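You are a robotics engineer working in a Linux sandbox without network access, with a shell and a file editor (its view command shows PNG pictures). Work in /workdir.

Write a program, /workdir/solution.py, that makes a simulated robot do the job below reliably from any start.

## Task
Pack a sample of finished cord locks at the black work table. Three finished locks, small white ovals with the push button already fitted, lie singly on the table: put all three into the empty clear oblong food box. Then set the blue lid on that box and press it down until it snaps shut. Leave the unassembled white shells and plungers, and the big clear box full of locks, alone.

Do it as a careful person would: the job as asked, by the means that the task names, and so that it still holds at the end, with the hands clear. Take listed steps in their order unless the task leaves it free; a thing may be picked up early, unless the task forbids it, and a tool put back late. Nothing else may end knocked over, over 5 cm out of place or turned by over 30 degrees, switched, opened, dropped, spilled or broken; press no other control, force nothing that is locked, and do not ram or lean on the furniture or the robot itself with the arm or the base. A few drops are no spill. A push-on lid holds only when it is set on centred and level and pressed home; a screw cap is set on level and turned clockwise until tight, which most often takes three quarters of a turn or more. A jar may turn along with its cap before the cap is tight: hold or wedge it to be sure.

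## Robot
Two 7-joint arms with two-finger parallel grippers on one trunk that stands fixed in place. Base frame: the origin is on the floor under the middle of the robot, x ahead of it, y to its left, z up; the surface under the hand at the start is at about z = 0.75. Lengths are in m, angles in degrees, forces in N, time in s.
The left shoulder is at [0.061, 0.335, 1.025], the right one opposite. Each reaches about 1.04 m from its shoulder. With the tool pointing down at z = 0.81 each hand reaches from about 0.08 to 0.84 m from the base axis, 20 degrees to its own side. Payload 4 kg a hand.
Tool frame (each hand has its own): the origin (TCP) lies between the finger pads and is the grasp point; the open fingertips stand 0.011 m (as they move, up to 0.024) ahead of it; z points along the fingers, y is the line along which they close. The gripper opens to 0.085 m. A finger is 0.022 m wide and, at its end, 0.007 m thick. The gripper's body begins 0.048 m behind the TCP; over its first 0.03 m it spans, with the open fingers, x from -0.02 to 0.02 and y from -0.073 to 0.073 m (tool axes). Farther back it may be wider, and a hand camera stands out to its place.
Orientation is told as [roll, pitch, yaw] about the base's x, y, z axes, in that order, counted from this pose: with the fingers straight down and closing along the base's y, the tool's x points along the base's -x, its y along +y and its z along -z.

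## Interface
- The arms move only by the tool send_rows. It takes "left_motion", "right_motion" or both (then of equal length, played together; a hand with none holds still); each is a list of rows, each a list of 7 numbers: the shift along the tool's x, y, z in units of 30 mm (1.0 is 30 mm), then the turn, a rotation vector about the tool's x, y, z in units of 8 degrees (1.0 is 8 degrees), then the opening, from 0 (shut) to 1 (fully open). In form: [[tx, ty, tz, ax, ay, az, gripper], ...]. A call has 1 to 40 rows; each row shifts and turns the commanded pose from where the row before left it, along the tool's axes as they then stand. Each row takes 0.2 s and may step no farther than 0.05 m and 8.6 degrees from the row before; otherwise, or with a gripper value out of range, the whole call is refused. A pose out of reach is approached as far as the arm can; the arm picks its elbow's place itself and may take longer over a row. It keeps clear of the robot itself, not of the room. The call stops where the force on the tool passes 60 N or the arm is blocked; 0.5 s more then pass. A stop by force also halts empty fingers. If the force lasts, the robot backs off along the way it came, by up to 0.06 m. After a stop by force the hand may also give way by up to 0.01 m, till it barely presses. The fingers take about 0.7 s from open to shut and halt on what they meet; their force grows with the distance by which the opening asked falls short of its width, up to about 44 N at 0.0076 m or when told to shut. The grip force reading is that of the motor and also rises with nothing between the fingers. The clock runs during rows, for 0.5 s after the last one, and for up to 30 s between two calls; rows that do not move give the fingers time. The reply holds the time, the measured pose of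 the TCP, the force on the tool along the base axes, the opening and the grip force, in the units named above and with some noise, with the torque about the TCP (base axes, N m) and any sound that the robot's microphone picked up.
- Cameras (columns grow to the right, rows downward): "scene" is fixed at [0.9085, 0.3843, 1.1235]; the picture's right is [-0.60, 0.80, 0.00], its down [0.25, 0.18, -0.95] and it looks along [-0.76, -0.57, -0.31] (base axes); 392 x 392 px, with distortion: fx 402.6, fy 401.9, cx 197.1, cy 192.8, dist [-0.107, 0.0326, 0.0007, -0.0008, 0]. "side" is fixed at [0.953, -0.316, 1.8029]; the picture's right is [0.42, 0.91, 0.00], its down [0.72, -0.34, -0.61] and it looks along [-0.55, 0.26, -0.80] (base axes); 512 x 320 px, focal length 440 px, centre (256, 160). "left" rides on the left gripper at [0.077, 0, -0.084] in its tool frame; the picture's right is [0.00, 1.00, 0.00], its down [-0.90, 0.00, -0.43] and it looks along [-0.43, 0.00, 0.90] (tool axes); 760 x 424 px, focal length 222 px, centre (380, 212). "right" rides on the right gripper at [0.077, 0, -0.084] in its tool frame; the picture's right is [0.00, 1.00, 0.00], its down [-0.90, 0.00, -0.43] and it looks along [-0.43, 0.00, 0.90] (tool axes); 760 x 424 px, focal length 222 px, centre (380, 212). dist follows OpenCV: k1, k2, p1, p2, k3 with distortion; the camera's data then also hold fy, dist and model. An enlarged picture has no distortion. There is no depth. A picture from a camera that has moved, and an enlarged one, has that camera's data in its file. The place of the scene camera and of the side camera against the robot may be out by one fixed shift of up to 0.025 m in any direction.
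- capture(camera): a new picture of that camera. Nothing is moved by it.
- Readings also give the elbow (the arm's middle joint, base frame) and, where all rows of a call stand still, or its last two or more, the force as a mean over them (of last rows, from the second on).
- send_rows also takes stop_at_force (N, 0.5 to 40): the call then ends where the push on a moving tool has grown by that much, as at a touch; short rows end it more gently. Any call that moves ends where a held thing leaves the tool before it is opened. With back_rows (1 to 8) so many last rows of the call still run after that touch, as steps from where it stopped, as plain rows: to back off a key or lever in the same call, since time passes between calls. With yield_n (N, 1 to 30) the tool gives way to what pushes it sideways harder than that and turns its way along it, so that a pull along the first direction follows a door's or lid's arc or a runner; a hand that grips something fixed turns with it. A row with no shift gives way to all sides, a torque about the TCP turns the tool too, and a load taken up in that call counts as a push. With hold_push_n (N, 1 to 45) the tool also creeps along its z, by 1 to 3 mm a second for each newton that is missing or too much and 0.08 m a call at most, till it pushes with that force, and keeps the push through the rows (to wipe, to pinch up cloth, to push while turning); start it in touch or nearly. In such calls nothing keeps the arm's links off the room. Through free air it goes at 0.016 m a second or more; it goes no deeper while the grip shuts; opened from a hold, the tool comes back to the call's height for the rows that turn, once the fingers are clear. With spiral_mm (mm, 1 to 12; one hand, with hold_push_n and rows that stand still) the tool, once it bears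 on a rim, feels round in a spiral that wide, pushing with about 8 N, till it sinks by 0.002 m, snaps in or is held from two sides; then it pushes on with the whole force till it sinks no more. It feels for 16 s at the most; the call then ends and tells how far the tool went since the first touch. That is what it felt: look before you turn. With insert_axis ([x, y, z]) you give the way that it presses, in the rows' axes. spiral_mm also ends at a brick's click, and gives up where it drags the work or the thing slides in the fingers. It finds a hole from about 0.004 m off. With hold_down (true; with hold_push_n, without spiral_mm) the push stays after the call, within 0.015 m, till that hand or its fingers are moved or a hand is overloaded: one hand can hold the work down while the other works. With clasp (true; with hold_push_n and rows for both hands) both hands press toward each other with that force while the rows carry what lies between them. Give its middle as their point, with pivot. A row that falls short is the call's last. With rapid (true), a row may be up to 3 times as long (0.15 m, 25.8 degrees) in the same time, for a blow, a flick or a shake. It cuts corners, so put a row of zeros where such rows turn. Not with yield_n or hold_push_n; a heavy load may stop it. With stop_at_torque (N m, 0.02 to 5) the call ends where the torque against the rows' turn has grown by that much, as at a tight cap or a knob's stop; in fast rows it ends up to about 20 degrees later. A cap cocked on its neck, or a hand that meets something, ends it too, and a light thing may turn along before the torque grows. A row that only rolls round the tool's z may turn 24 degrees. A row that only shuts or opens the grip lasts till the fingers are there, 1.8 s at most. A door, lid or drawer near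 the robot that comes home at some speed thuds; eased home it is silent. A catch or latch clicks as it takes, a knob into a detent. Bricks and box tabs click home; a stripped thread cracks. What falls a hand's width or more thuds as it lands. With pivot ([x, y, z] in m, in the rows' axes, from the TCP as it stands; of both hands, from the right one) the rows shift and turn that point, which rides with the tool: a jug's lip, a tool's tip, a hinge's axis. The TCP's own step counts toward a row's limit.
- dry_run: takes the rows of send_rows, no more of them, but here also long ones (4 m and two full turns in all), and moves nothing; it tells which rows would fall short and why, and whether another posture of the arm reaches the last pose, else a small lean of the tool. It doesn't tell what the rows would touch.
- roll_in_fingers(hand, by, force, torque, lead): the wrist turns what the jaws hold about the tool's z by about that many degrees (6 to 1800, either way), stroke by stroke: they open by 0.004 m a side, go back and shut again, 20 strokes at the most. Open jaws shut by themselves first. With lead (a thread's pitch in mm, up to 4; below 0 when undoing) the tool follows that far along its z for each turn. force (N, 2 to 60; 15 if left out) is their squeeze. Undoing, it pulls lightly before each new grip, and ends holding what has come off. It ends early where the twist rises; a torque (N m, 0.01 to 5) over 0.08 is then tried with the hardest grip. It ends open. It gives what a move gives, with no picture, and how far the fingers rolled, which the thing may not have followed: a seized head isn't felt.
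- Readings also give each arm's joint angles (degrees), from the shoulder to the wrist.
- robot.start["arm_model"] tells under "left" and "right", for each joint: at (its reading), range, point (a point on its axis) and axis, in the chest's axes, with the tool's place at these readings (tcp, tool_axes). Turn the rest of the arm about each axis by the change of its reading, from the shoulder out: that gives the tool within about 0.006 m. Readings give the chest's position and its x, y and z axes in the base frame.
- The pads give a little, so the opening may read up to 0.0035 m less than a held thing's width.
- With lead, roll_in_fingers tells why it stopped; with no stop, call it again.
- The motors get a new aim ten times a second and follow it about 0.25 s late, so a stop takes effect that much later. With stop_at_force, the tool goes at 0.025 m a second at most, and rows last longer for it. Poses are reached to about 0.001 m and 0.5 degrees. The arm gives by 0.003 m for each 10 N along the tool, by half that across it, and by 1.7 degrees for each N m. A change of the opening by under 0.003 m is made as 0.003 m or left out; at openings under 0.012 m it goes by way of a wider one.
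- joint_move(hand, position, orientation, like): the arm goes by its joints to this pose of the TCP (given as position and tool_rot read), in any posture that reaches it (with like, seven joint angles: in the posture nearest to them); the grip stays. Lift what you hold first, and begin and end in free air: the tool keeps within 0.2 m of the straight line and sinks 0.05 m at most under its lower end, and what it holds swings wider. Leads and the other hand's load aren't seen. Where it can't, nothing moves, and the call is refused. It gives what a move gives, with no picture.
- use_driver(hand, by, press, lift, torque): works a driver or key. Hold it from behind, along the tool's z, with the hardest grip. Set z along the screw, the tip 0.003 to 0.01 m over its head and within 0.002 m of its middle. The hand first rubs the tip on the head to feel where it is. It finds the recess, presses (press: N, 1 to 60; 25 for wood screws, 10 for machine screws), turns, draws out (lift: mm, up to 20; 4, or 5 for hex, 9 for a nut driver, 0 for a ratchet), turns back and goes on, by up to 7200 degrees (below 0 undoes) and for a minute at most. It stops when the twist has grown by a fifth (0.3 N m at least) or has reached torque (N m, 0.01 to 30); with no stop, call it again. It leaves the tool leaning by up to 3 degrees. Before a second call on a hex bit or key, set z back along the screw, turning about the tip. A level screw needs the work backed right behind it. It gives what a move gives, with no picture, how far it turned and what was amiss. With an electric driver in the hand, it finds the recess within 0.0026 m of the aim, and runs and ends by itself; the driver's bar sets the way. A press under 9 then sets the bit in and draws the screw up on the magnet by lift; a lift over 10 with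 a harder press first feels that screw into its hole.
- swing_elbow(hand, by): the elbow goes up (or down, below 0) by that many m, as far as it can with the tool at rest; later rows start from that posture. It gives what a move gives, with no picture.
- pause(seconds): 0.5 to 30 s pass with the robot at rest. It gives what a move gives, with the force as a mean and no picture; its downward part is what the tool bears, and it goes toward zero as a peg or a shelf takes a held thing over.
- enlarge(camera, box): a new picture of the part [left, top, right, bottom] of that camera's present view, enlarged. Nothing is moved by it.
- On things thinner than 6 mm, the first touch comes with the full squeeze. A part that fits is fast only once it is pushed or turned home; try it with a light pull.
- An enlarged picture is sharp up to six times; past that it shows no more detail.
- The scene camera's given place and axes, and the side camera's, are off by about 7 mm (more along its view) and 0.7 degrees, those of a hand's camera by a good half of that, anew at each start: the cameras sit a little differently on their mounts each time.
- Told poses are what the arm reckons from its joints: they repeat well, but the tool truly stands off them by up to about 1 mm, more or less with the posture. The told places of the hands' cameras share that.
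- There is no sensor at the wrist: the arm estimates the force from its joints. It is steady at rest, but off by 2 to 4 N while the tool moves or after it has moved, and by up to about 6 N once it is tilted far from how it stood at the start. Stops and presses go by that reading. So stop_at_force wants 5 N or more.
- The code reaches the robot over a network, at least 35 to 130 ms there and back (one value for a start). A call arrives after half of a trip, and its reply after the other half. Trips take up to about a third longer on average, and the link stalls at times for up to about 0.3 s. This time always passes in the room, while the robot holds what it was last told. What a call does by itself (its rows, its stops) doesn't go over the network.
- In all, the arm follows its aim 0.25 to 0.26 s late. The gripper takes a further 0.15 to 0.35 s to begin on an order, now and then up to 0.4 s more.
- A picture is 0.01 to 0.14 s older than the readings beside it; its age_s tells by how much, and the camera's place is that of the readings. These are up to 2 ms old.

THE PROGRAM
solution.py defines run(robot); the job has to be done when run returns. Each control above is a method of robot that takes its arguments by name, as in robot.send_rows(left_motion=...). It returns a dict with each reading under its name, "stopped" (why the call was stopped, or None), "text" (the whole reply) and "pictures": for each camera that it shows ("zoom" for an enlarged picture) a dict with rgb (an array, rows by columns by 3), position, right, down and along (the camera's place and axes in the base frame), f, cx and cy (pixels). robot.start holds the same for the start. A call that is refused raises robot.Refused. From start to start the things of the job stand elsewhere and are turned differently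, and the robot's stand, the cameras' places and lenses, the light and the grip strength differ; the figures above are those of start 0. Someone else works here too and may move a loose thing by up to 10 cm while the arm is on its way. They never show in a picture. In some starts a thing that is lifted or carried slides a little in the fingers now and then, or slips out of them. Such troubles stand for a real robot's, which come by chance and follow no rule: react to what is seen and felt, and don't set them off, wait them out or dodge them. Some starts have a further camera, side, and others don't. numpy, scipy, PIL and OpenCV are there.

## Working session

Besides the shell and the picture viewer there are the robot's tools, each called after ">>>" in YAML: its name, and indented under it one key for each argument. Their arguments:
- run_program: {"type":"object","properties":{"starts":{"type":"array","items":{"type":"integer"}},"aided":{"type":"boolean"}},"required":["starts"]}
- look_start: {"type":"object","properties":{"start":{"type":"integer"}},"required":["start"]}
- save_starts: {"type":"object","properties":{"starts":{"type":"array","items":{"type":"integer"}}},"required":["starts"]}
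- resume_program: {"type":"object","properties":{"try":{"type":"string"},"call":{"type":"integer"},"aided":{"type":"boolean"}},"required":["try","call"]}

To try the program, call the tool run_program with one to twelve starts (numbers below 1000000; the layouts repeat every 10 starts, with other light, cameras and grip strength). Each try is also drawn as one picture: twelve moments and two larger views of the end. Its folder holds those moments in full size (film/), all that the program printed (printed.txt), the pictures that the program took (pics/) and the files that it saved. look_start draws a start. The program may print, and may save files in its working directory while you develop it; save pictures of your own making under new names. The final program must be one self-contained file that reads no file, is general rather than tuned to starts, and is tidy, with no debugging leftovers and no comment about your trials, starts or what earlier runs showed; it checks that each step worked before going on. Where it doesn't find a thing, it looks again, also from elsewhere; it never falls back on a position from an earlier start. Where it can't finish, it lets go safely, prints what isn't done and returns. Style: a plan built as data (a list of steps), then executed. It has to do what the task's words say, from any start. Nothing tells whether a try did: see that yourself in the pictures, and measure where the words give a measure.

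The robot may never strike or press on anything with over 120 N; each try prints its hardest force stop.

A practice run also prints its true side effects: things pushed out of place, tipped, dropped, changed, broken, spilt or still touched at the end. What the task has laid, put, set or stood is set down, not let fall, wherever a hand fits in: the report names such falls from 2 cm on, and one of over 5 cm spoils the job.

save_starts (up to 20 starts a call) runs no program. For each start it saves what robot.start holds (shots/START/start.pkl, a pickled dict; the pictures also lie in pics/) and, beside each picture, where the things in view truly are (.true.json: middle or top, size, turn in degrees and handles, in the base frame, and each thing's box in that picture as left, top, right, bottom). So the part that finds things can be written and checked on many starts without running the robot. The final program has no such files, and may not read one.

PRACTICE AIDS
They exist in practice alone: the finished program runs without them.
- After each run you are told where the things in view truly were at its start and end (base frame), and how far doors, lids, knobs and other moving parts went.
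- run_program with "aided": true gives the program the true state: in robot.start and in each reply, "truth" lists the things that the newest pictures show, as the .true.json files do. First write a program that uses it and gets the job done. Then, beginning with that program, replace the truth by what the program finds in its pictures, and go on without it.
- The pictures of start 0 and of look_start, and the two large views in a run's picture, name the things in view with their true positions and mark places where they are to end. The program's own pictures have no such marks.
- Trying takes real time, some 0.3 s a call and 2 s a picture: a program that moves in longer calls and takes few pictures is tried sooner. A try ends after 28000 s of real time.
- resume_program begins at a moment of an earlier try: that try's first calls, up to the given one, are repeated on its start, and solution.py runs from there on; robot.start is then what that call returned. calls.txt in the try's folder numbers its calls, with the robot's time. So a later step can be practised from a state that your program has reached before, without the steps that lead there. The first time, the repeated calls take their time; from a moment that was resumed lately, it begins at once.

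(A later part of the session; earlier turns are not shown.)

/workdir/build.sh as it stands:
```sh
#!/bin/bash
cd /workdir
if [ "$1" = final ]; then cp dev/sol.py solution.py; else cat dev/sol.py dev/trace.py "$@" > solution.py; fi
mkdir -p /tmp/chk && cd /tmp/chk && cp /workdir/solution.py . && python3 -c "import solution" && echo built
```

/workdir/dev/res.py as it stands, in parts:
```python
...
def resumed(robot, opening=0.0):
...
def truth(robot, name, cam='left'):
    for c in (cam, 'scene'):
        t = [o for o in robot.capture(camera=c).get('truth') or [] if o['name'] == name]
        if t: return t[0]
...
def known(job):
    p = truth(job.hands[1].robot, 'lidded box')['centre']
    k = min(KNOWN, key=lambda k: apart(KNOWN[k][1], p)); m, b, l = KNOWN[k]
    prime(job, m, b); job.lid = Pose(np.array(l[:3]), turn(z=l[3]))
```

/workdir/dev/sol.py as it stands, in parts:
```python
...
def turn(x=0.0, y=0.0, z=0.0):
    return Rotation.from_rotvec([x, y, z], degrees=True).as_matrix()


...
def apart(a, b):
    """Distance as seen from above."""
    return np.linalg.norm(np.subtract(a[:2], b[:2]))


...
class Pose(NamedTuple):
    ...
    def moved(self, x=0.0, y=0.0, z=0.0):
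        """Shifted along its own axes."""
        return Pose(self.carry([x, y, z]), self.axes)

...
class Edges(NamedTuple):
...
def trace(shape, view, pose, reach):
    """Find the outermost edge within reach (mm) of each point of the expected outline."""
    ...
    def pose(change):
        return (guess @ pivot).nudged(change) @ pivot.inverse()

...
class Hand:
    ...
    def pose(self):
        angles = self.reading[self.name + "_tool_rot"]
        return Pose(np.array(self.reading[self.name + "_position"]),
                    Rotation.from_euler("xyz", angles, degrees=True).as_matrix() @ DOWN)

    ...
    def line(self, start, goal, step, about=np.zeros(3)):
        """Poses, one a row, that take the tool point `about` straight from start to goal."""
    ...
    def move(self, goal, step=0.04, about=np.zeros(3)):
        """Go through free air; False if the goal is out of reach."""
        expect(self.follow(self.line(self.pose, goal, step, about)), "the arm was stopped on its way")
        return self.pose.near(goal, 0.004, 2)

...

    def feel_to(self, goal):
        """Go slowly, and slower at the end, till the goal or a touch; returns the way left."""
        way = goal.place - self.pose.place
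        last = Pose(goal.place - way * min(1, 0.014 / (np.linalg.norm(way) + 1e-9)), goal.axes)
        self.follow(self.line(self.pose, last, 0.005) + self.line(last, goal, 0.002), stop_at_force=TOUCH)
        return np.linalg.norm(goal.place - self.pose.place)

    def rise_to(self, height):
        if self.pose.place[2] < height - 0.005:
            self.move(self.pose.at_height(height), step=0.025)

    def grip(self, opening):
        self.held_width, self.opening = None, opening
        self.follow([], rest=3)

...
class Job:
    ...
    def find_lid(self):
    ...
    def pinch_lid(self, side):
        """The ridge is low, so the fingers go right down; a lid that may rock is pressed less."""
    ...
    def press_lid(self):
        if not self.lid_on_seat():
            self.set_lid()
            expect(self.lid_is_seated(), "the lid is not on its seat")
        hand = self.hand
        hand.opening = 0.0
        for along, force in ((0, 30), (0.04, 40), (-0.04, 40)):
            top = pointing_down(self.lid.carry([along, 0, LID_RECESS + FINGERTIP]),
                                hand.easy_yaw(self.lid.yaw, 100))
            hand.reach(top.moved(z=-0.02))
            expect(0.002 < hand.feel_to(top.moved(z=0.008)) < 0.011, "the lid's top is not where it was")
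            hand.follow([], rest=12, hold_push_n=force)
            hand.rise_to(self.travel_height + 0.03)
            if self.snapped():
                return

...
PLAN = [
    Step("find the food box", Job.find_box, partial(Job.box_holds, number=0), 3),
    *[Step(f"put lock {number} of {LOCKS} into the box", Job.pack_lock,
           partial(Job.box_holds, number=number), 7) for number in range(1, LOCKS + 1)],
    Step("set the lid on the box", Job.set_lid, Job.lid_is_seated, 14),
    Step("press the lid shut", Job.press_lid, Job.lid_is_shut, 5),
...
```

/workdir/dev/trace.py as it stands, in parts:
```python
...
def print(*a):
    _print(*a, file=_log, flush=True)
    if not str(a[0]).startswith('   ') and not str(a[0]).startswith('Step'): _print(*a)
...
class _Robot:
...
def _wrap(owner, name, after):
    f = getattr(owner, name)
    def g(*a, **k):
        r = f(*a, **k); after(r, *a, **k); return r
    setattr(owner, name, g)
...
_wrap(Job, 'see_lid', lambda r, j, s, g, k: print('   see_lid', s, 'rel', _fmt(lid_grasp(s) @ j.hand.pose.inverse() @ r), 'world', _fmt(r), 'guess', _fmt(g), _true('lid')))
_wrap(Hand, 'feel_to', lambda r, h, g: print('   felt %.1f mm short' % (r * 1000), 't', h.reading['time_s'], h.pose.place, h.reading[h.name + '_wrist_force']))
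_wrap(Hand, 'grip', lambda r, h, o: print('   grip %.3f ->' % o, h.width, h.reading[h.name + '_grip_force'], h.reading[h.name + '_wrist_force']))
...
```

```bash
cd /workdir; awk '/Step: set the lid/ {f=1} f' runs/023_start2/trace.txt | cut -c1-250; for s in 5 8 9 3 0; do awk '/Step: set the lid/ {f=1} f' runs/023_start$s/trace.txt | grep -E "fit|   box|   lid" | cut -c1-170 | tr '\n' '|' | sed 's/  */ /g'; echo; done
```

```text
Step: set the lid on the box.
    t158.0 l n24 [0.3989, 0.1388, 1.0061] [0.1, 0.0, 20.0] F [-0.5, 0.0, -0.4] w 0.0851   
    t161.0 l n12 [0.449, 0.2612, 0.9124] [0.2, 0.0, 90.2] F [-1.0, 0.9, -0.7] w 0.0851   
    t162.8 l n6 [0.5688, 0.261, 0.9123] [0.0, -0.1, 90.1] F [0.8, 0.2, -0.7] w 0.0851   
     fit lid 2 1.00
   lid [0.5102 0.2195 0.7558] yaw -89.9 roll -0.0 pitch -3.3 [('lidded b', [0.498, 0.002, 0.78], -92.0, 0), ('lid', [0.51, 0.22, 0.763], 90.0, 3)]
    t164.5 l n5 [0.4669, 0.2241, 0.8705] [0.1, 3.2, 89.8] F [0.6, -0.3, -0.4] w 0.026   
    t169.0 l n20 [0.4673, 0.2219, 0.8056] [-0.1, 3.3, 90.1] F [0.7, 0.8, 0.1] w 0.026 {'stop_at_force': 6.0}  
   felt 0.4 mm short t 169.0 [0.4673 0.2219 0.8056] [0.7, 0.8, 0.1]
     fit lid 1 1.00
   see_lid 1 rel [-0.0002 -0.0003 -0.012 ] yaw 0.1 roll -0.2 pitch 0.2 world [0.5099 0.2193 0.7557] yaw -89.8 roll -0.1 pitch -3.1 guess [0.5102 0.2195 0.7558] yaw -89.9 roll -0.0 pitch -3.3 [('lid', [0.51, 0.22, 0.763], 90.0, 3)]
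    t171.6 l n10 [0.4681, 0.2216, 0.7914] [-0.2, 3.3, 90.1] F [0.1, 0.4, 2.5] w 0.026 {'stop_at_force': 6.0}  
   felt 2.0 mm short t 171.6 [0.4681 0.2216 0.7914] [0.1, 0.4, 2.5]
    t173.2 l n3 [0.4678, 0.2214, 0.7924] [0.1, 3.1, 90.1] F [-0.1, 0.1, 3.7] w 0.0121   
   grip 0.000 -> 0.0121 24.3 [-0.1, 0.1, 3.7]
    t175.7 l n10 [0.4668, 0.2193, 0.8753] [0.1, 0.2, 90.2] F [0.1, -0.6, -1.4] w 0.0121   
    t178.0 l n9 [0.472, 0.0364, 0.8767] [0.0, 0.1, 88.4] F [-0.1, 0.4, -1.7] w 0.0121   
     fit box 1 1.00
   box [0.4982 0.0008 0.8111] yaw 88.2 roll 0.0 pitch -0.0 [('lidded b', [0.498, 0.002, 0.78], -92.0, 0)]
     fit lid 1 1.00
   see_lid 1 rel [0.0006 0.0007 0.0003] yaw 0.2 roll 0.5 pitch 0.3 world [0.5155 0.0345 0.839 ] yaw -91.4 roll 0.5 pitch 0.2 guess [0.5148 0.0351 0.8387] yaw -91.6 roll 0.0 pitch -0.1 [('lid', [0.514, 0.035, 0.848], 88.0, 1)]
    t179.5 l n4 [0.4676, -0.0054, 0.8858] [8.2, -3.3, 88.2] F [0.2, 0.9, -1.3] w 0.0121   
    t180.7 l n3 [0.4662, -0.004, 0.8739] [8.9, -3.1, 87.6] F [-0.4, 1.2, -0.4] w 0.0121   
    t185.7 l n40 [0.448, -0.0039, 0.8483] [0.4, -2.7, 88.1] F [-0.2, -0.3, -1.2] w 0.0 {'stop_at_force': 6.0} stopped in row 24 (left hand): the held thing left the tool; the comma 
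  Setback: it slipped out of the fingers.
    t187.4 l n3 [0.4479, -0.0039, 0.8483] [0.4, -2.7, 88.1] F [-0.2, -0.4, -1.1] w 0.0121   
   grip 0.012 -> 0.0121 0.1 [-0.2, -0.4, -1.1]
    t188.6 l n3 [0.4487, -0.0038, 0.8705] [0.4, -2.7, 88.1] F [0.2, 0.0, -0.7] w 0.0121   
    t190.1 l n5 [0.4311, 0.0514, 0.9556] [0.0, 0.2, 88.1] F [0.8, 0.3, -0.6] w 0.0847   
    t191.9 l n6 [0.551, 0.0464, 0.9553] [0.0, -0.4, 88.0] F [0.5, 0.4, -0.5] w 0.0847   
     fit lid 2 1.00
   lid [ 0.4911 -0.003   0.8068] yaw -91.4 roll -0.0 pitch 4.5 [('lidded b', [0.491, 0.002, 0.78], -92.0, 0), ('lid', [0.491, -0.003, 0.815], 88.0, 4)]
    t193.5 l n5 [0.4314, 0.051, 0.9522] [-0.1, 0.4, 88.6] F [0.1, -0.3, -1.3] w 0.0847   
    t195.3 l n6 [0.5521, 0.0478, 0.9524] [0.2, 0.0, 88.5] F [-0.6, 0.3, -1.4] w 0.0847   
     fit lid 2 1.00
   lid [ 0.4912 -0.003   0.8068] yaw -91.4 roll -0.4 pitch 4.6 [('lidded b', [0.491, 0.002, 0.78], -92.0, 0), ('lid', [0.491, -0.003, 0.815], 88.0, 4)]
    t197.2 l n6 [0.4482, -0.0082, 0.8842] [0.4, -4.8, 88.6] F [0.9, -0.6, -0.6] w 0.026   
    t200.1 l n12 [0.4487, -0.0062, 0.8569] [0.1, -4.6, 88.6] F [0.3, -0.8, -0.7] w 0.026 {'stop_at_force': 6.0}  
   felt 0.3 mm short t 200.1 [ 0.4487 -0.0062  0.8569] [0.3, -0.8, -0.7]
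     fit lid 1 1.00
   see_lid 1 rel [-0.0002 -0.0005 -0.012 ] yaw 0.0 roll -0.1 pitch 0.1 world [ 0.491 -0.003  0.807] yaw -91.4 roll -0.2 pitch 4.7 guess [ 0.4912 -0.003   0.8068] yaw -91.4 roll -0.4 pitch 4.6 [('lid', [0.491, -0.003, 0.815], 88.0, 4)]
    t202.7 l n10 [0.448, -0.0048, 0.8429] [0.1, -4.6, 88.6] F [0.7, 0.0, -0.8] w 0.026 {'stop_at_force': 6.0}  
   felt 0.3 mm short t 202.7 [ 0.448  -0.0048  0.8429] [0.7, 0.0, -0.8]
    t204.3 l n3 [0.4481, -0.0048, 0.8436] [0.5, -4.8, 88.6] F [0.5, -0.1, 0.6] w 0.0121   
   grip 0.000 -> 0.0121 24.7 [0.5, -0.1, 0.6]
    t205.8 l n5 [0.448, -0.002, 0.8764] [-0.1, 0.2, 88.5] F [-0.1, -0.5, -1.2] w 0.0121   
    t207.2 l n4 [0.4716, 0.0367, 0.8779] [-0.2, 0.2, 88.5] F [-0.7, -0.2, -0.7] w 0.0121   
     fit box 1 1.00
   box [0.4905 0.0014 0.811 ] yaw 88.5 roll 0.0 pitch -0.0 [('lidded b', [0.49, 0.002, 0.78], -92.0, 0)]
     fit lid 1 0.98
   see_lid 1 rel [0.0005 0.0005 0.0004] yaw 0.1 roll 0.6 pitch 0.2 world [0.515  0.0349 0.8404] yaw -91.4 roll 0.8 pitch -0.0 guess [0.5145 0.0354 0.84  ] yaw -91.5 roll 0.2 pitch -0.2 [('lid', [0.514, 0.036, 0.849], 88.0, 1)]
    t208.6 l n4 [0.4597, -0.0053, 0.8852] [8.6, -3.4, 88.2] F [-0.2, 0.6, -1.8] w 0.0121   
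    t209.8 l n3 [0.4586, -0.0042, 0.8742] [8.6, -3.4, 88.2] F [-0.3, -0.3, -1.4] w 0.0121   
    t218.3 l n40 [0.4412, 0.0106, 0.8432] [0.9, 0.2, 88.1] F [0.1, 0.3, -0.8] w 0.0121 {'stop_at_force': 6.0}  
    t219.9 l n3 [0.4412, 0.0105, 0.8432] [0.9, 0.1, 88.1] F [0.0, 0.3, -0.6] w 0.026   
   grip 0.026 -> 0.026 0.1 [0.0, 0.3, -0.6]
    t221.2 l n4 [0.4411, 0.0115, 0.8905] [0.8, 0.2, 88.2] F [-0.9, -0.3, -1.0] w 0.026   
    t222.7 l n5 [0.4247, 0.0629, 0.9504] [0.0, 0.2, 88.1] F [0.5, 0.3, -1.4] w 0.0851   
    t224.3 l n5 [0.5444, 0.0599, 0.9496] [0.1, 0.0, 88.0] F [1.2, -0.1, -2.5] w 0.0851   
     fit lid 2 1.00
   lid [0.4834 0.0089 0.8026] yaw -91.8 roll -0.2 pitch 0.2 [('lidded b', [0.483, 0.009, 0.78], -92.0, 0), ('lid', [0.483, 0.009, 0.811], 88.0, 0)]
Step: press the lid shut.
    t226.0 l n5 [0.484, 0.0088, 0.8605] [-0.1, -0.4, 88.2] F [0.8, 0.0, -0.5] w 0.0   
    t228.6 l n12 [0.4834, 0.0084, 0.839] [-0.2, 0.3, 88.1] F [0.2, -1.1, 0.6] w 0.0 {'stop_at_force': 6.0} stopped in row 10 (left hand): the force on the tool changed by as muc 
   felt 6.4 mm short t 228.6 [0.4834 0.0084 0.839 ] [0.2, -1.1, 0.6]
    t231.5 l n12 [0.4848, 0.0076, 0.8374] [-0.6, 0.6, 88.2] F [-6.3, 3.9, 30.5] w 0.0 {'hold_push_n': 30}  ['heard: snap']
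    t233.0 l n5 [0.4843, 0.0077, 0.8833] [-0.2, 0.4, 88.1] F [0.0, -1.0, -0.3] w 0.0   
    t234.6 l n5 [0.4238, 0.063, 0.9481] [0.3, -0.1, 88.2] F [0.0, -0.3, -1.4] w 0.0851   
    t236.4 l n6 [0.5448, 0.0602, 0.9484] [-0.1, 0.1, 88.6] F [0.7, 0.3, -0.7] w 0.0851   
     fit lid 2 1.00
   lid [0.4845 0.0081 0.8016] yaw -91.8 roll -0.1 pitch 0.1 [('lidded b', [0.484, 0.009, 0.78], -92.0, 0), ('lid', [0.484, 0.009, 0.809], 88.0, 0)]
Done: the locks are in the box and its lid has snapped shut.
    t237.6 r n3 [0.3303, -0.4197, 1.0496] [-0.1, -0.2, -45.2] F [-0.9, 0.2, 2.7] w 0.0264   
    t240.8 l n13 [0.3307, 0.4201, 1.0507] [0.1, -0.3, 44.7] F [-0.4, 0.1, 0.2] w 0.0851   
 fit lid 2 1.00| lid [0.51 0.1714 0.7559] yaw -89.9 roll -0.0 pitch -3.7 [('lidded b', [0.482, -0.028, 0.78], 170.0, 0), ('lid', [0.51, 0.171, 0.763], 90.0, 3)]| fit lid 1 1.00| fit box 1 1.00| box [ 0.4817 -0.0273 0.8114] yaw 169.6 roll 0.0 pitch 0.0 [('lidded b', [0.482, -0.028, 0.78], 170.0, 0)]| fit lid 1 1.00| fit lid 2 1.00| lid [ 0.4734 -0.0325 0.8031] yaw -10.7 roll 0.3 pitch -0.3 [('lidded b', [0.474, -0.033, 0.78], 169.0, 0), ('lid', [0.473, -0.034, 0.811], 169.0, 0)]| fit lid 2 0.99| lid [ 0.475 -0.0339 0.8018] yaw -10.7 roll 0.3 pitch -0.2 [('lidded b', [0.475, -0.035, 0.78], 169.0, 0), ('lid', [0.475, -0.035, 0.809], 169.0, 0)]|
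 fit lid 2 1.00| lid [0.5088 0.1699 0.7566] yaw -89.9 roll -0.0 pitch -3.5 [('lidded b', [0.507, -0.061, 0.78], 166.0, 0), ('lid', [0.51, 0.171, 0.763], 90.0, 3)]| fit lid 1 1.00| fit box 1 1.00| box [ 0.5059 -0.0612 0.8119] yaw 166.0 roll -0.0 pitch 0.0 [('lidded b', [0.507, -0.061, 0.78], 166.0, 0)]| fit lid 1 1.00| fit lid 2 0.99| lid [ 0.4971 -0.0661 0.8033] yaw -13.9 roll -0.2 pitch 0.2 [('lidded b', [0.499, -0.065, 0.78], 166.0, 0), ('lid', [0.499, -0.065, 0.811], 166.0, 0)]| fit lid 2 0.99| lid [ 0.4983 -0.0676 0.8026] yaw -13.9 roll -0.6 pitch 0.0 [('lidded b', [0.5, -0.067, 0.78], 166.0, 0), ('lid', [0.5, -0.067, 0.809], 166.0, 0)]|
 fit lid 2 1.00| lid [0.46 0.2191 0.7556] yaw -89.9 roll 0.3 pitch -3.4 [('lidded b', [0.334, 0.009, 0.78], 25.0, 0), ('lid', [0.46, 0.221, 0.763], 90.0, 3)]| fit lid 1 1.00| fit box 1 1.00| box [0.3338 0.0083 0.8113] yaw 25.4 roll -0.0 pitch -0.0 [('lidded b', [0.334, 0.009, 0.78], 25.0, 0)]| fit lid 1 1.00| fit lid 2 1.00| lid [0.3435 0.0057 0.8027] yaw -154.8 roll 0.2 pitch 0.2 [('lidded b', [0.343, 0.007, 0.78], 25.0, 0), ('lid', [0.343, 0.007, 0.811], 25.0, 0)]| fit lid 2 1.00| lid [0.3438 0.0049 0.8025] yaw -154.8 roll 0.1 pitch 0.2 [('lidded b', [0.344, 0.006, 0.78], 25.0, 0), ('lid', [0.344, 0.006, 0.811], 25.0, 0)]|
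 fit lid 2 1.00| lid [0.5096 0.1704 0.7558] yaw -89.9 roll 0.3 pitch -3.3 [('lidded b', [0.542, -0.044, 0.78], -95.0, 0), ('lid', [0.51, 0.17, 0.763], 90.0, 3)]| fit lid 1 1.00| fit box 1 1.00| box [ 0.5421 -0.0432 0.8116] yaw 84.7 roll 0.0 pitch -0.0 [('lidded b', [0.542, -0.044, 0.78], -95.0, 0)]| fit lid 1 1.00| fit lid 2 0.93| lid [ 0.5491 -0.0362 0.8033] yaw -95.1 roll -0.3 pitch 0.1 [('lidded b', [0.55, -0.037, 0.78], -95.0, 0), ('lid', [0.55, -0.037, 0.811], 85.0, 0)]| fit lid 2 0.95| lid [ 0.5498 -0.0369 0.802 ] yaw -95.0 roll -0.4 pitch 0.1 [('lidded b', [0.55, -0.038, 0.78], -95.0, 0), ('lid', [0.55, -0.038, 0.809], 85.0, 0)]|
 fit lid 2 1.00| lid [0.4607 0.119 0.7566] yaw -89.9 roll 0.4 pitch -3.5 [('lidded b', [0.381, -0.09, 0.78], -171.0, 0), ('lid', [0.46, 0.121, 0.763], 90.0, 3)]| fit lid 1 1.00| fit box 1 0.98| box [ 0.3812 -0.0912 0.8122] yaw 9.4 roll -0.0 pitch 0.0 [('lidded b', [0.381, -0.09, 0.78], -171.0, 0)]| fit lid 1 1.00| fit lid 2 0.99| lid [ 0.3893 -0.0965 0.8023] yaw -171.4 roll -0.1 pitch 0.1 [('lidded b', [0.389, -0.096, 0.78], -171.0, 0), ('lid', [0.389, -0.096, 0.811], 9.0, 0)]| fit lid 2 1.00| lid [ 0.39 -0.0959 0.8011] yaw -171.4 roll -0.0 pitch 0.1 [('lidded b', [0.39, -0.095, 0.78], -171.0, 0), ('lid', [0.39, -0.095, 0.809], 9.0, 0)]|
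```

```bash
cd /workdir && for s in 9 5 8 3 0; do echo == $s; awk '/Step: press/ {f=1} f' runs/023_start$s/trace.txt | cut -c1-220 | head -6; done; for s in 1 3 4 6 7; do echo == $s; grep -E "hold_push|   lid " runs/015_start$s/trace.txt | tail -3| cut -c1-220; done; grep -n "" runs/023_start9/calls.txt | tail -14
```

```text
== 9
Step: press the lid shut.
    t172.6 l n5 [0.3433, 0.0071, 0.8615] [0.2, 0.0, 25.3] F [0.7, -0.3, 1.0] w 0.0   
    t175.1 l n12 [0.3442, 0.005, 0.8389] [-0.1, 0.0, 24.9] F [-0.3, -0.5, 1.4] w 0.0 {'stop_at_force': 6.0} stopped in row 10 (left hand): the force on the tool changed by as muc ['heard: snap']
   felt 6.3 mm short t 175.1 [0.3442 0.005  0.8389] [-0.3, -0.5, 1.4]
    t178.1 l n12 [0.3443, 0.0045, 0.8383] [-0.4, -0.3, 24.9] F [-3.3, 3.9, 30.3] w 0.0 {'hold_push_n': 30}  
    t179.7 l n5 [0.344, 0.0062, 0.8877] [-0.2, -0.1, 24.9] F [0.1, -0.4, 0.7] w 0.0   
== 5
Step: press the lid shut.
    t176.0 l n6 [0.4733, -0.0324, 0.8609] [-0.1, 0.1, 169.6] F [-1.3, 2.3, 0.2] w 0.0   
    t178.4 l n12 [0.4733, -0.0325, 0.8389] [-0.1, 0.0, 169.1] F [-1.9, 2.7, 2.4] w 0.0 {'stop_at_force': 6.0} stopped in row 9 (left hand): the force on the tool changed by as much 
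   felt 5.8 mm short t 178.4 [ 0.4733 -0.0325  0.8389] [-1.9, 2.7, 2.4]
    t181.4 l n12 [0.4748, -0.034, 0.8367] [0.2, 0.5, 169.1] F [-6.8, 7.8, 29.9] w 0.0 {'hold_push_n': 30}  ['heard: snap']
    t183.0 l n5 [0.4739, -0.0331, 0.8838] [0.0, -0.2, 169.1] F [-0.7, 1.5, 0.0] w 0.0   
== 8
Step: press the lid shut.
    t179.5 l n6 [0.4974, -0.0662, 0.8611] [0.0, -0.1, 166.1] F [-0.5, 2.0, 0.7] w 0.0   
    t182.2 l n12 [0.4979, -0.0662, 0.8387] [0.0, -0.1, 166.1] F [0.3, 1.5, 2.3] w 0.0 {'stop_at_force': 6.0} stopped in row 11 (left hand): the force on the tool changed by as muc 
   felt 5.4 mm short t 182.2 [ 0.4979 -0.0662  0.8387] [0.3, 1.5, 2.3]
    t185.2 l n12 [0.4993, -0.0678, 0.8369] [0.3, 0.4, 166.1] F [-4.1, 6.3, 30.1] w 0.0 {'hold_push_n': 30}  ['heard: snap']
    t186.8 l n5 [0.4985, -0.0668, 0.8821] [0.0, 0.1, 166.1] F [-0.8, 0.9, 0.4] w 0.0   
== 3
Step: press the lid shut.
    t197.5 l n6 [0.5487, -0.0369, 0.8617] [0.2, 0.0, 85.1] F [0.5, 0.4, -0.7] w 0.0   
    t200.3 l n12 [0.55, -0.0371, 0.8391] [0.2, 0.0, 85.1] F [0.8, 1.7, 1.1] w 0.0 {'stop_at_force': 6.0} stopped in row 10 (left hand): the force on the tool changed by as muc 
   felt 5.9 mm short t 200.3 [ 0.55   -0.0371  0.8391] [0.8, 1.7, 1.1]
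    t203.3 l n12 [0.5506, -0.0378, 0.8375] [-0.4, 0.2, 85.1] F [-5.2, 7.0, 30.0] w 0.0 {'hold_push_n': 30}  ['heard: snap']
    t204.8 l n5 [0.5493, -0.0371, 0.8803] [0.0, 0.0, 85.1] F [0.5, 0.2, -1.0] w 0.0   
== 0
Step: press the lid shut.
    t183.6 r n6 [0.39, -0.0961, 0.8599] [-0.3, 0.0, -171.2] F [0.2, -1.2, -1.1] w 0.0   
    t186.0 r n12 [0.3887, -0.0968, 0.8389] [0.1, 0.3, -171.2] F [0.1, -0.7, 0.3] w 0.0 {'stop_at_force': 6.0} stopped in row 9 (right hand): the force on the tool changed by as muc 
   felt 6.7 mm short t 186.0 [ 0.3887 -0.0968  0.8389] [0.1, -0.7, 0.3]
    t189.0 r n12 [0.3897, -0.0962, 0.837] [0.1, 0.5, -171.2] F [-3.8, -5.3, 28.1] w 0.0 {'hold_push_n': 30}  ['heard: snap']
    t190.6 r n5 [0.3892, -0.0962, 0.8883] [0.1, 0.3, -171.2] F [0.2, -0.9, -0.1] w 0.0   
== 1
   lid [ 0.4559 -0.0135  0.803 ] yaw -81.2 roll 0.3 pitch -0.1 [('lidded b', [0.456, -0.014, 0.78], -81.0, 0), ('lid', [0.456, -0.014, 0.811], 99.0, 0)]
    t202.9 l n12 [0.4568, -0.0153, 0.8373] [-0.5, 0.2, 99.0] F [-7.5, 6.3, 30.4] w 0.0 {'hold_push_n': 30}  ['heard: snap']
   lid [ 0.4568 -0.0146  0.8018] yaw -81.2 roll 0.3 pitch -0.1 [('lidded b', [0.457, -0.015, 0.78], -81.0, 0), ('lid', [0.457, -0.015, 0.809], 99.0, 0)]
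== 3
   lid [ 0.5459 -0.04    0.8036] yaw -95.5 roll -0.2 pitch 0.1 [('lidded b', [0.547, -0.04, 0.78], -96.0, 0), ('lid', [0.547, -0.041, 0.811], 84.0, 0)]
    t205.8 l n12 [0.548, -0.0418, 0.8372] [-0.4, 0.4, 84.5] F [-6.0, 4.5, 30.7] w 0.0 {'hold_push_n': 30}  ['heard: snap']
   lid [ 0.5478 -0.0414  0.8026] yaw -95.4 roll -0.3 pitch 0.0 [('lidded b', [0.548, -0.042, 0.78], -95.0, 0), ('lid', [0.548, -0.042, 0.809], 85.0, 0)]
== 4
   lid [ 0.4137 -0.0462  0.8026] yaw -14.6 roll -0.5 pitch -0.2 [('lidded b', [0.415, -0.046, 0.78], 166.0, 0), ('lid', [0.415, -0.046, 0.811], 166.0, 0)]
    t184.7 l n12 [0.4154, -0.0473, 0.8364] [0.2, 0.3, 165.5] F [-3.8, 3.2, 28.8] w 0.0 {'hold_push_n': 30}  ['heard: snap']
   lid [ 0.4151 -0.0478  0.8014] yaw -14.6 roll 0.1 pitch -0.0 [('lidded b', [0.416, -0.048, 0.78], 166.0, 0), ('lid', [0.416, -0.048, 0.809], 166.0, 0)]
== 6
   lid [ 0.4367 -0.0398  0.8026] yaw -45.7 roll -0.1 pitch -0.1 [('lidded b', [0.437, -0.039, 0.78], -46.0, 0), ('lid', [0.437, -0.039, 0.811], 134.0, 0)]
    t192.0 l n12 [0.4375, -0.041, 0.8372] [-0.1, 0.3, 134.3] F [-5.7, 3.4, 30.4] w 0.0 {'hold_push_n': 30}  ['heard: snap']
   lid [ 0.4383 -0.0411  0.8014] yaw -45.7 roll 0.2 pitch -0.1 [('lidded b', [0.439, -0.041, 0.78], -46.0, 0), ('lid', [0.439, -0.041, 0.809], 134.0, 0)]
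== 7
   lid [ 0.4034 -0.0576  0.8034] yaw -170.1 roll 0.1 pitch -0.3 [('lidded b', [0.403, -0.058, 0.78], -170.0, 0), ('lid', [0.403, -0.058, 0.811], 10.0, 0)]
    t189.8 l n12 [0.4051, -0.0584, 0.8368] [0.5, 0.3, -170.2] F [-4.6, 6.6, 29.2] w 0.0 {'hold_push_n': 30}  ['heard: snap']
   lid [ 0.4038 -0.0586  0.8022] yaw -170.0 roll -0.3 pitch 0.1 [('lidded b', [0.404, -0.059, 0.78], -170.0, 0), ('lid', [0.404, -0.059, 0.809], 10.0, 0)]
87:87 169.2 s send_rows
88:88 169.3 s enlarge
89:89 170.9 s send_rows
90:90 171.0 s enlarge
91:91 172.6 s send_rows
92:92 175.1 s send_rows
93:93 178.1 s send_rows
94:94 179.7 s send_rows
95:95 181.2 s send_rows
96:96 181.3 s enlarge
97:97 182.9 s send_rows
98:98 182.9 s enlarge
99:99 184.2 s send_rows
100:100 187.6 s send_rows
```

```bash
cd /workdir && grep "calib left" runs/023_start9/trace.txt | cut -c1-150; cat > dev/e23.py <<'E'
def run(robot):
    r, job = resumed(robot); known(job); h = job.hands[1]
    job.box = job.box_home = Pose(np.array([0.3438, 0.0049, 0.8113]), turn(z=25.4)); job.lid = Pose(np.array([0.3438, 0.0049, 0.8025]), turn(z=-154.8))
    job.find_lid(); job.pinch_lid(1)
    h.move(h.pose.moved(z=-0.012), step=0.004)
    _print(h.width, truth(robot, 'lid'), truth(robot, 'lidded box', 'scene'))
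    h.move(h.pose.moved(z=0.012), step=0.004); h.grip(0.026); h.rise_to(0.9)
E
./build.sh dev/res.py dev/e23.py
```

```text
   calib left [ 1.0441 -1.7558  2.1089] [-0.6191 -0.1937  0.0727] box [0.3342 0.0083 0.8114] yaw 25.5 roll -0.0 pitch -0.0 [('lidded b', [0.334, 0.009
built
```

>>> resume_program:
  try: "runs/023_start9"
  call: 94
  aided: true

```text
start 9: the program ran to its end; ended at 200 s after 19 calls; force stops 0; side effects: none; picture: runs/024_start9/film.png
truly, at the start (base frame, m): finished cord lock middle [0.58, 0.13, 0.754], turned 90.0 degrees; lidded box middle [0.334, 0.009, 0.78], turned 25.0 degrees; finished cord lock middle [0.44, -0.13, 0.754], turned 90.0 degrees; finished cord lock middle [0.36, -0.11, 0.754], turned 90.0 degrees; lid middle [0.46, 0.221, 0.763], turned 90.0 degrees; cord lock button middle [0.447, -0.13, 0.754], slid to -0.0 (shut 0.0, open 0.004); cord lock button middle [0.367, -0.11, 0.754], slid to -0.0 (shut 0.0, open 0.004); bench scale tare button middle [0.584, -0.085, 0.769], slid to -0.0 (shut 0.0, open 0.002); cord lock button middle [0.587, 0.13, 0.754], slid to -0.0 (shut 0.0, open 0.004); parts scoop middle [0.648, -0.162, 0.771], turned -180.0 degrees; spring stock bag middle [0.622, -0.345, 0.761]; bench scale middle [0.67, -0.03, 0.759], turned -90.0 degrees
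truly, at the end (base frame, m): finished cord lock middle [0.37, -0.007, 0.758], turned -150.0 degrees; lidded box middle [0.346, -0.001, 0.78], turned 26.0 degrees; finished cord lock middle [0.357, 0.022, 0.758], turned 26.0 degrees; finished cord lock middle [0.333, -0.023, 0.758], turned 26.0 degrees; lid middle [0.346, -0.001, 0.811], turned 26.0 degrees; cord lock button middle [0.36, 0.016, 0.758], slid to -0.0 (shut 0.0, open 0.004); cord lock button middle [0.366, -0.001, 0.758], slid to -0.0 (shut 0.0, open 0.004); bench scale tare button middle [0.584, -0.085, 0.769], slid to -0.0 (shut 0.0, open 0.002); bench scale middle [0.67, -0.03, 0.759], turned -90.0 degrees; shell stock bag middle [0.619, -0.451, 0.766]; parts scoop middle [0.648, -0.162, 0.771], turned -180.0 degrees; spring stock bag middle [0.622, -0.345, 0.761]; scorched reject shell middle [0.565, -0.62, 0.754], turned 125.0 degrees; plastic tub middle [0.655, -0.55, 0.793], turned 90.0 degrees
truly, parts that move: cord lock button slides from 0 (shut) to 4 (open) mm: -0 at the start, -0 to -0 on the way, -0 at the end; bench scale tare button slides from 0 (shut) to 2 (open) mm: -0 at the start, -0 to -0 on the way, -0 at the end; work lamp switch slides from 0 (shut) to 2 (open) mm: -0 at the start, -0 to -0 on the way, -0 at the end
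0.012 {'name': 'lid', 'centre': [0.343, 0.005, 0.821], 'size': [0.17, 0.098, 0.017], 'yaw': 25.0, 'tilt': 0, 'foot_top_z': [0.813, 0.83]} {'name': 'lidded box', 'centre': [0.343, 0.005, 0.791], 'size': [0.162, 0.09, 0.061], 'yaw': 25.0, 'tilt': 0, 'foot_top_z': [0.76, 0.821]}
```

```bash
cd /workdir && python3 - <<'E'
s=open('dev/sol.py').read()
def rep(a,b,n=1):
    global s
    assert s.count(a)==n,(a,s.count(a))
    s=s.replace(a,b)
rep("def feel_to(self, goal):","def feel_to(self, goal, step=0.002):")
rep("self.line(last, goal, 0.002)","self.line(last, goal, step)")
rep("hand.feel_to(top.moved(z=0.008))","hand.feel_to(top.moved(z=0.008), 0.001)")
open('dev/sol.py','w').write(s)
t=open('dev/trace.py').read()
t=t.replace("lambda r, h, g: print('   felt","lambda r, h, g, *a: print('   felt")
open('dev/trace.py','w').write(t)
E
cat > dev/drop.py <<'E'

# ======== dev: let go of held things on purpose, to practise the recovery
_D = {'rng': None, 'left': {'lid': _LID_DROPS, 'lock': _LOCK_DROPS}, 'way': None, 'job': None}
_send = _Robot.send_rows
def _drop_send(s, **k):
    job = _D['job']; h = job.hand
    if _D['rng'] is None: _D['rng'] = np.random.default_rng(int(s.start['pictures']['scene']['rgb'].astype(int).sum()) + _SEED)
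    key = h and h.name + '_motion'
    kind = h and key in k and {0.006: 'lid', 0.015: 'lock'}.get(h.held_width)
    if not kind:
        _D['way'] = None
    elif _D['left'][kind] > 0:
        rows = np.array(k[key]); way = np.cumsum(np.linalg.norm(rows[:, :3], axis=1) * 0.03)
        if _D['way'] is None:
            far = apart(h.pose.place if kind == 'lock' else job.lid.place, job.box.place)
            _D['way'] = _D['rng'].uniform(0.03 if far < 0.04 else 0.08, 0.07 + far + (0.07 if far < 0.04 else 0.02))
        if way[-1] > _D['way']:
            at = int(np.argmax(way > _D['way'])); rows = rows[:at + 3]; shut = rows[0, 6]
            rows[at:, 6] = (h.width + 0.012) / 0.085; _D['left'][kind] -= 1; _D['way'] = None
            _send(s, **{key: rows.tolist()}); print('  DROPPED', kind)
            return _send(s, **{key: [[0] * 6 + [shut]] * 3})
        _D['way'] -= way[-1]
    return _send(s, **k)
_Robot.send_rows = _drop_send
_wrap(Job, '__init__', lambda r, j, robot: _D.update(job=j))
if _LOCK_DROPS == 0: PLAN[1:4] = []
if _LID_DROPS == 0: PLAN[4:] = []
E
echo "_LID_DROPS, _LOCK_DROPS, _SEED = 3, 0, 1" > dev/cfg.py; ./build.sh dev/cfg.py dev/drop.py
```

```text
built
```

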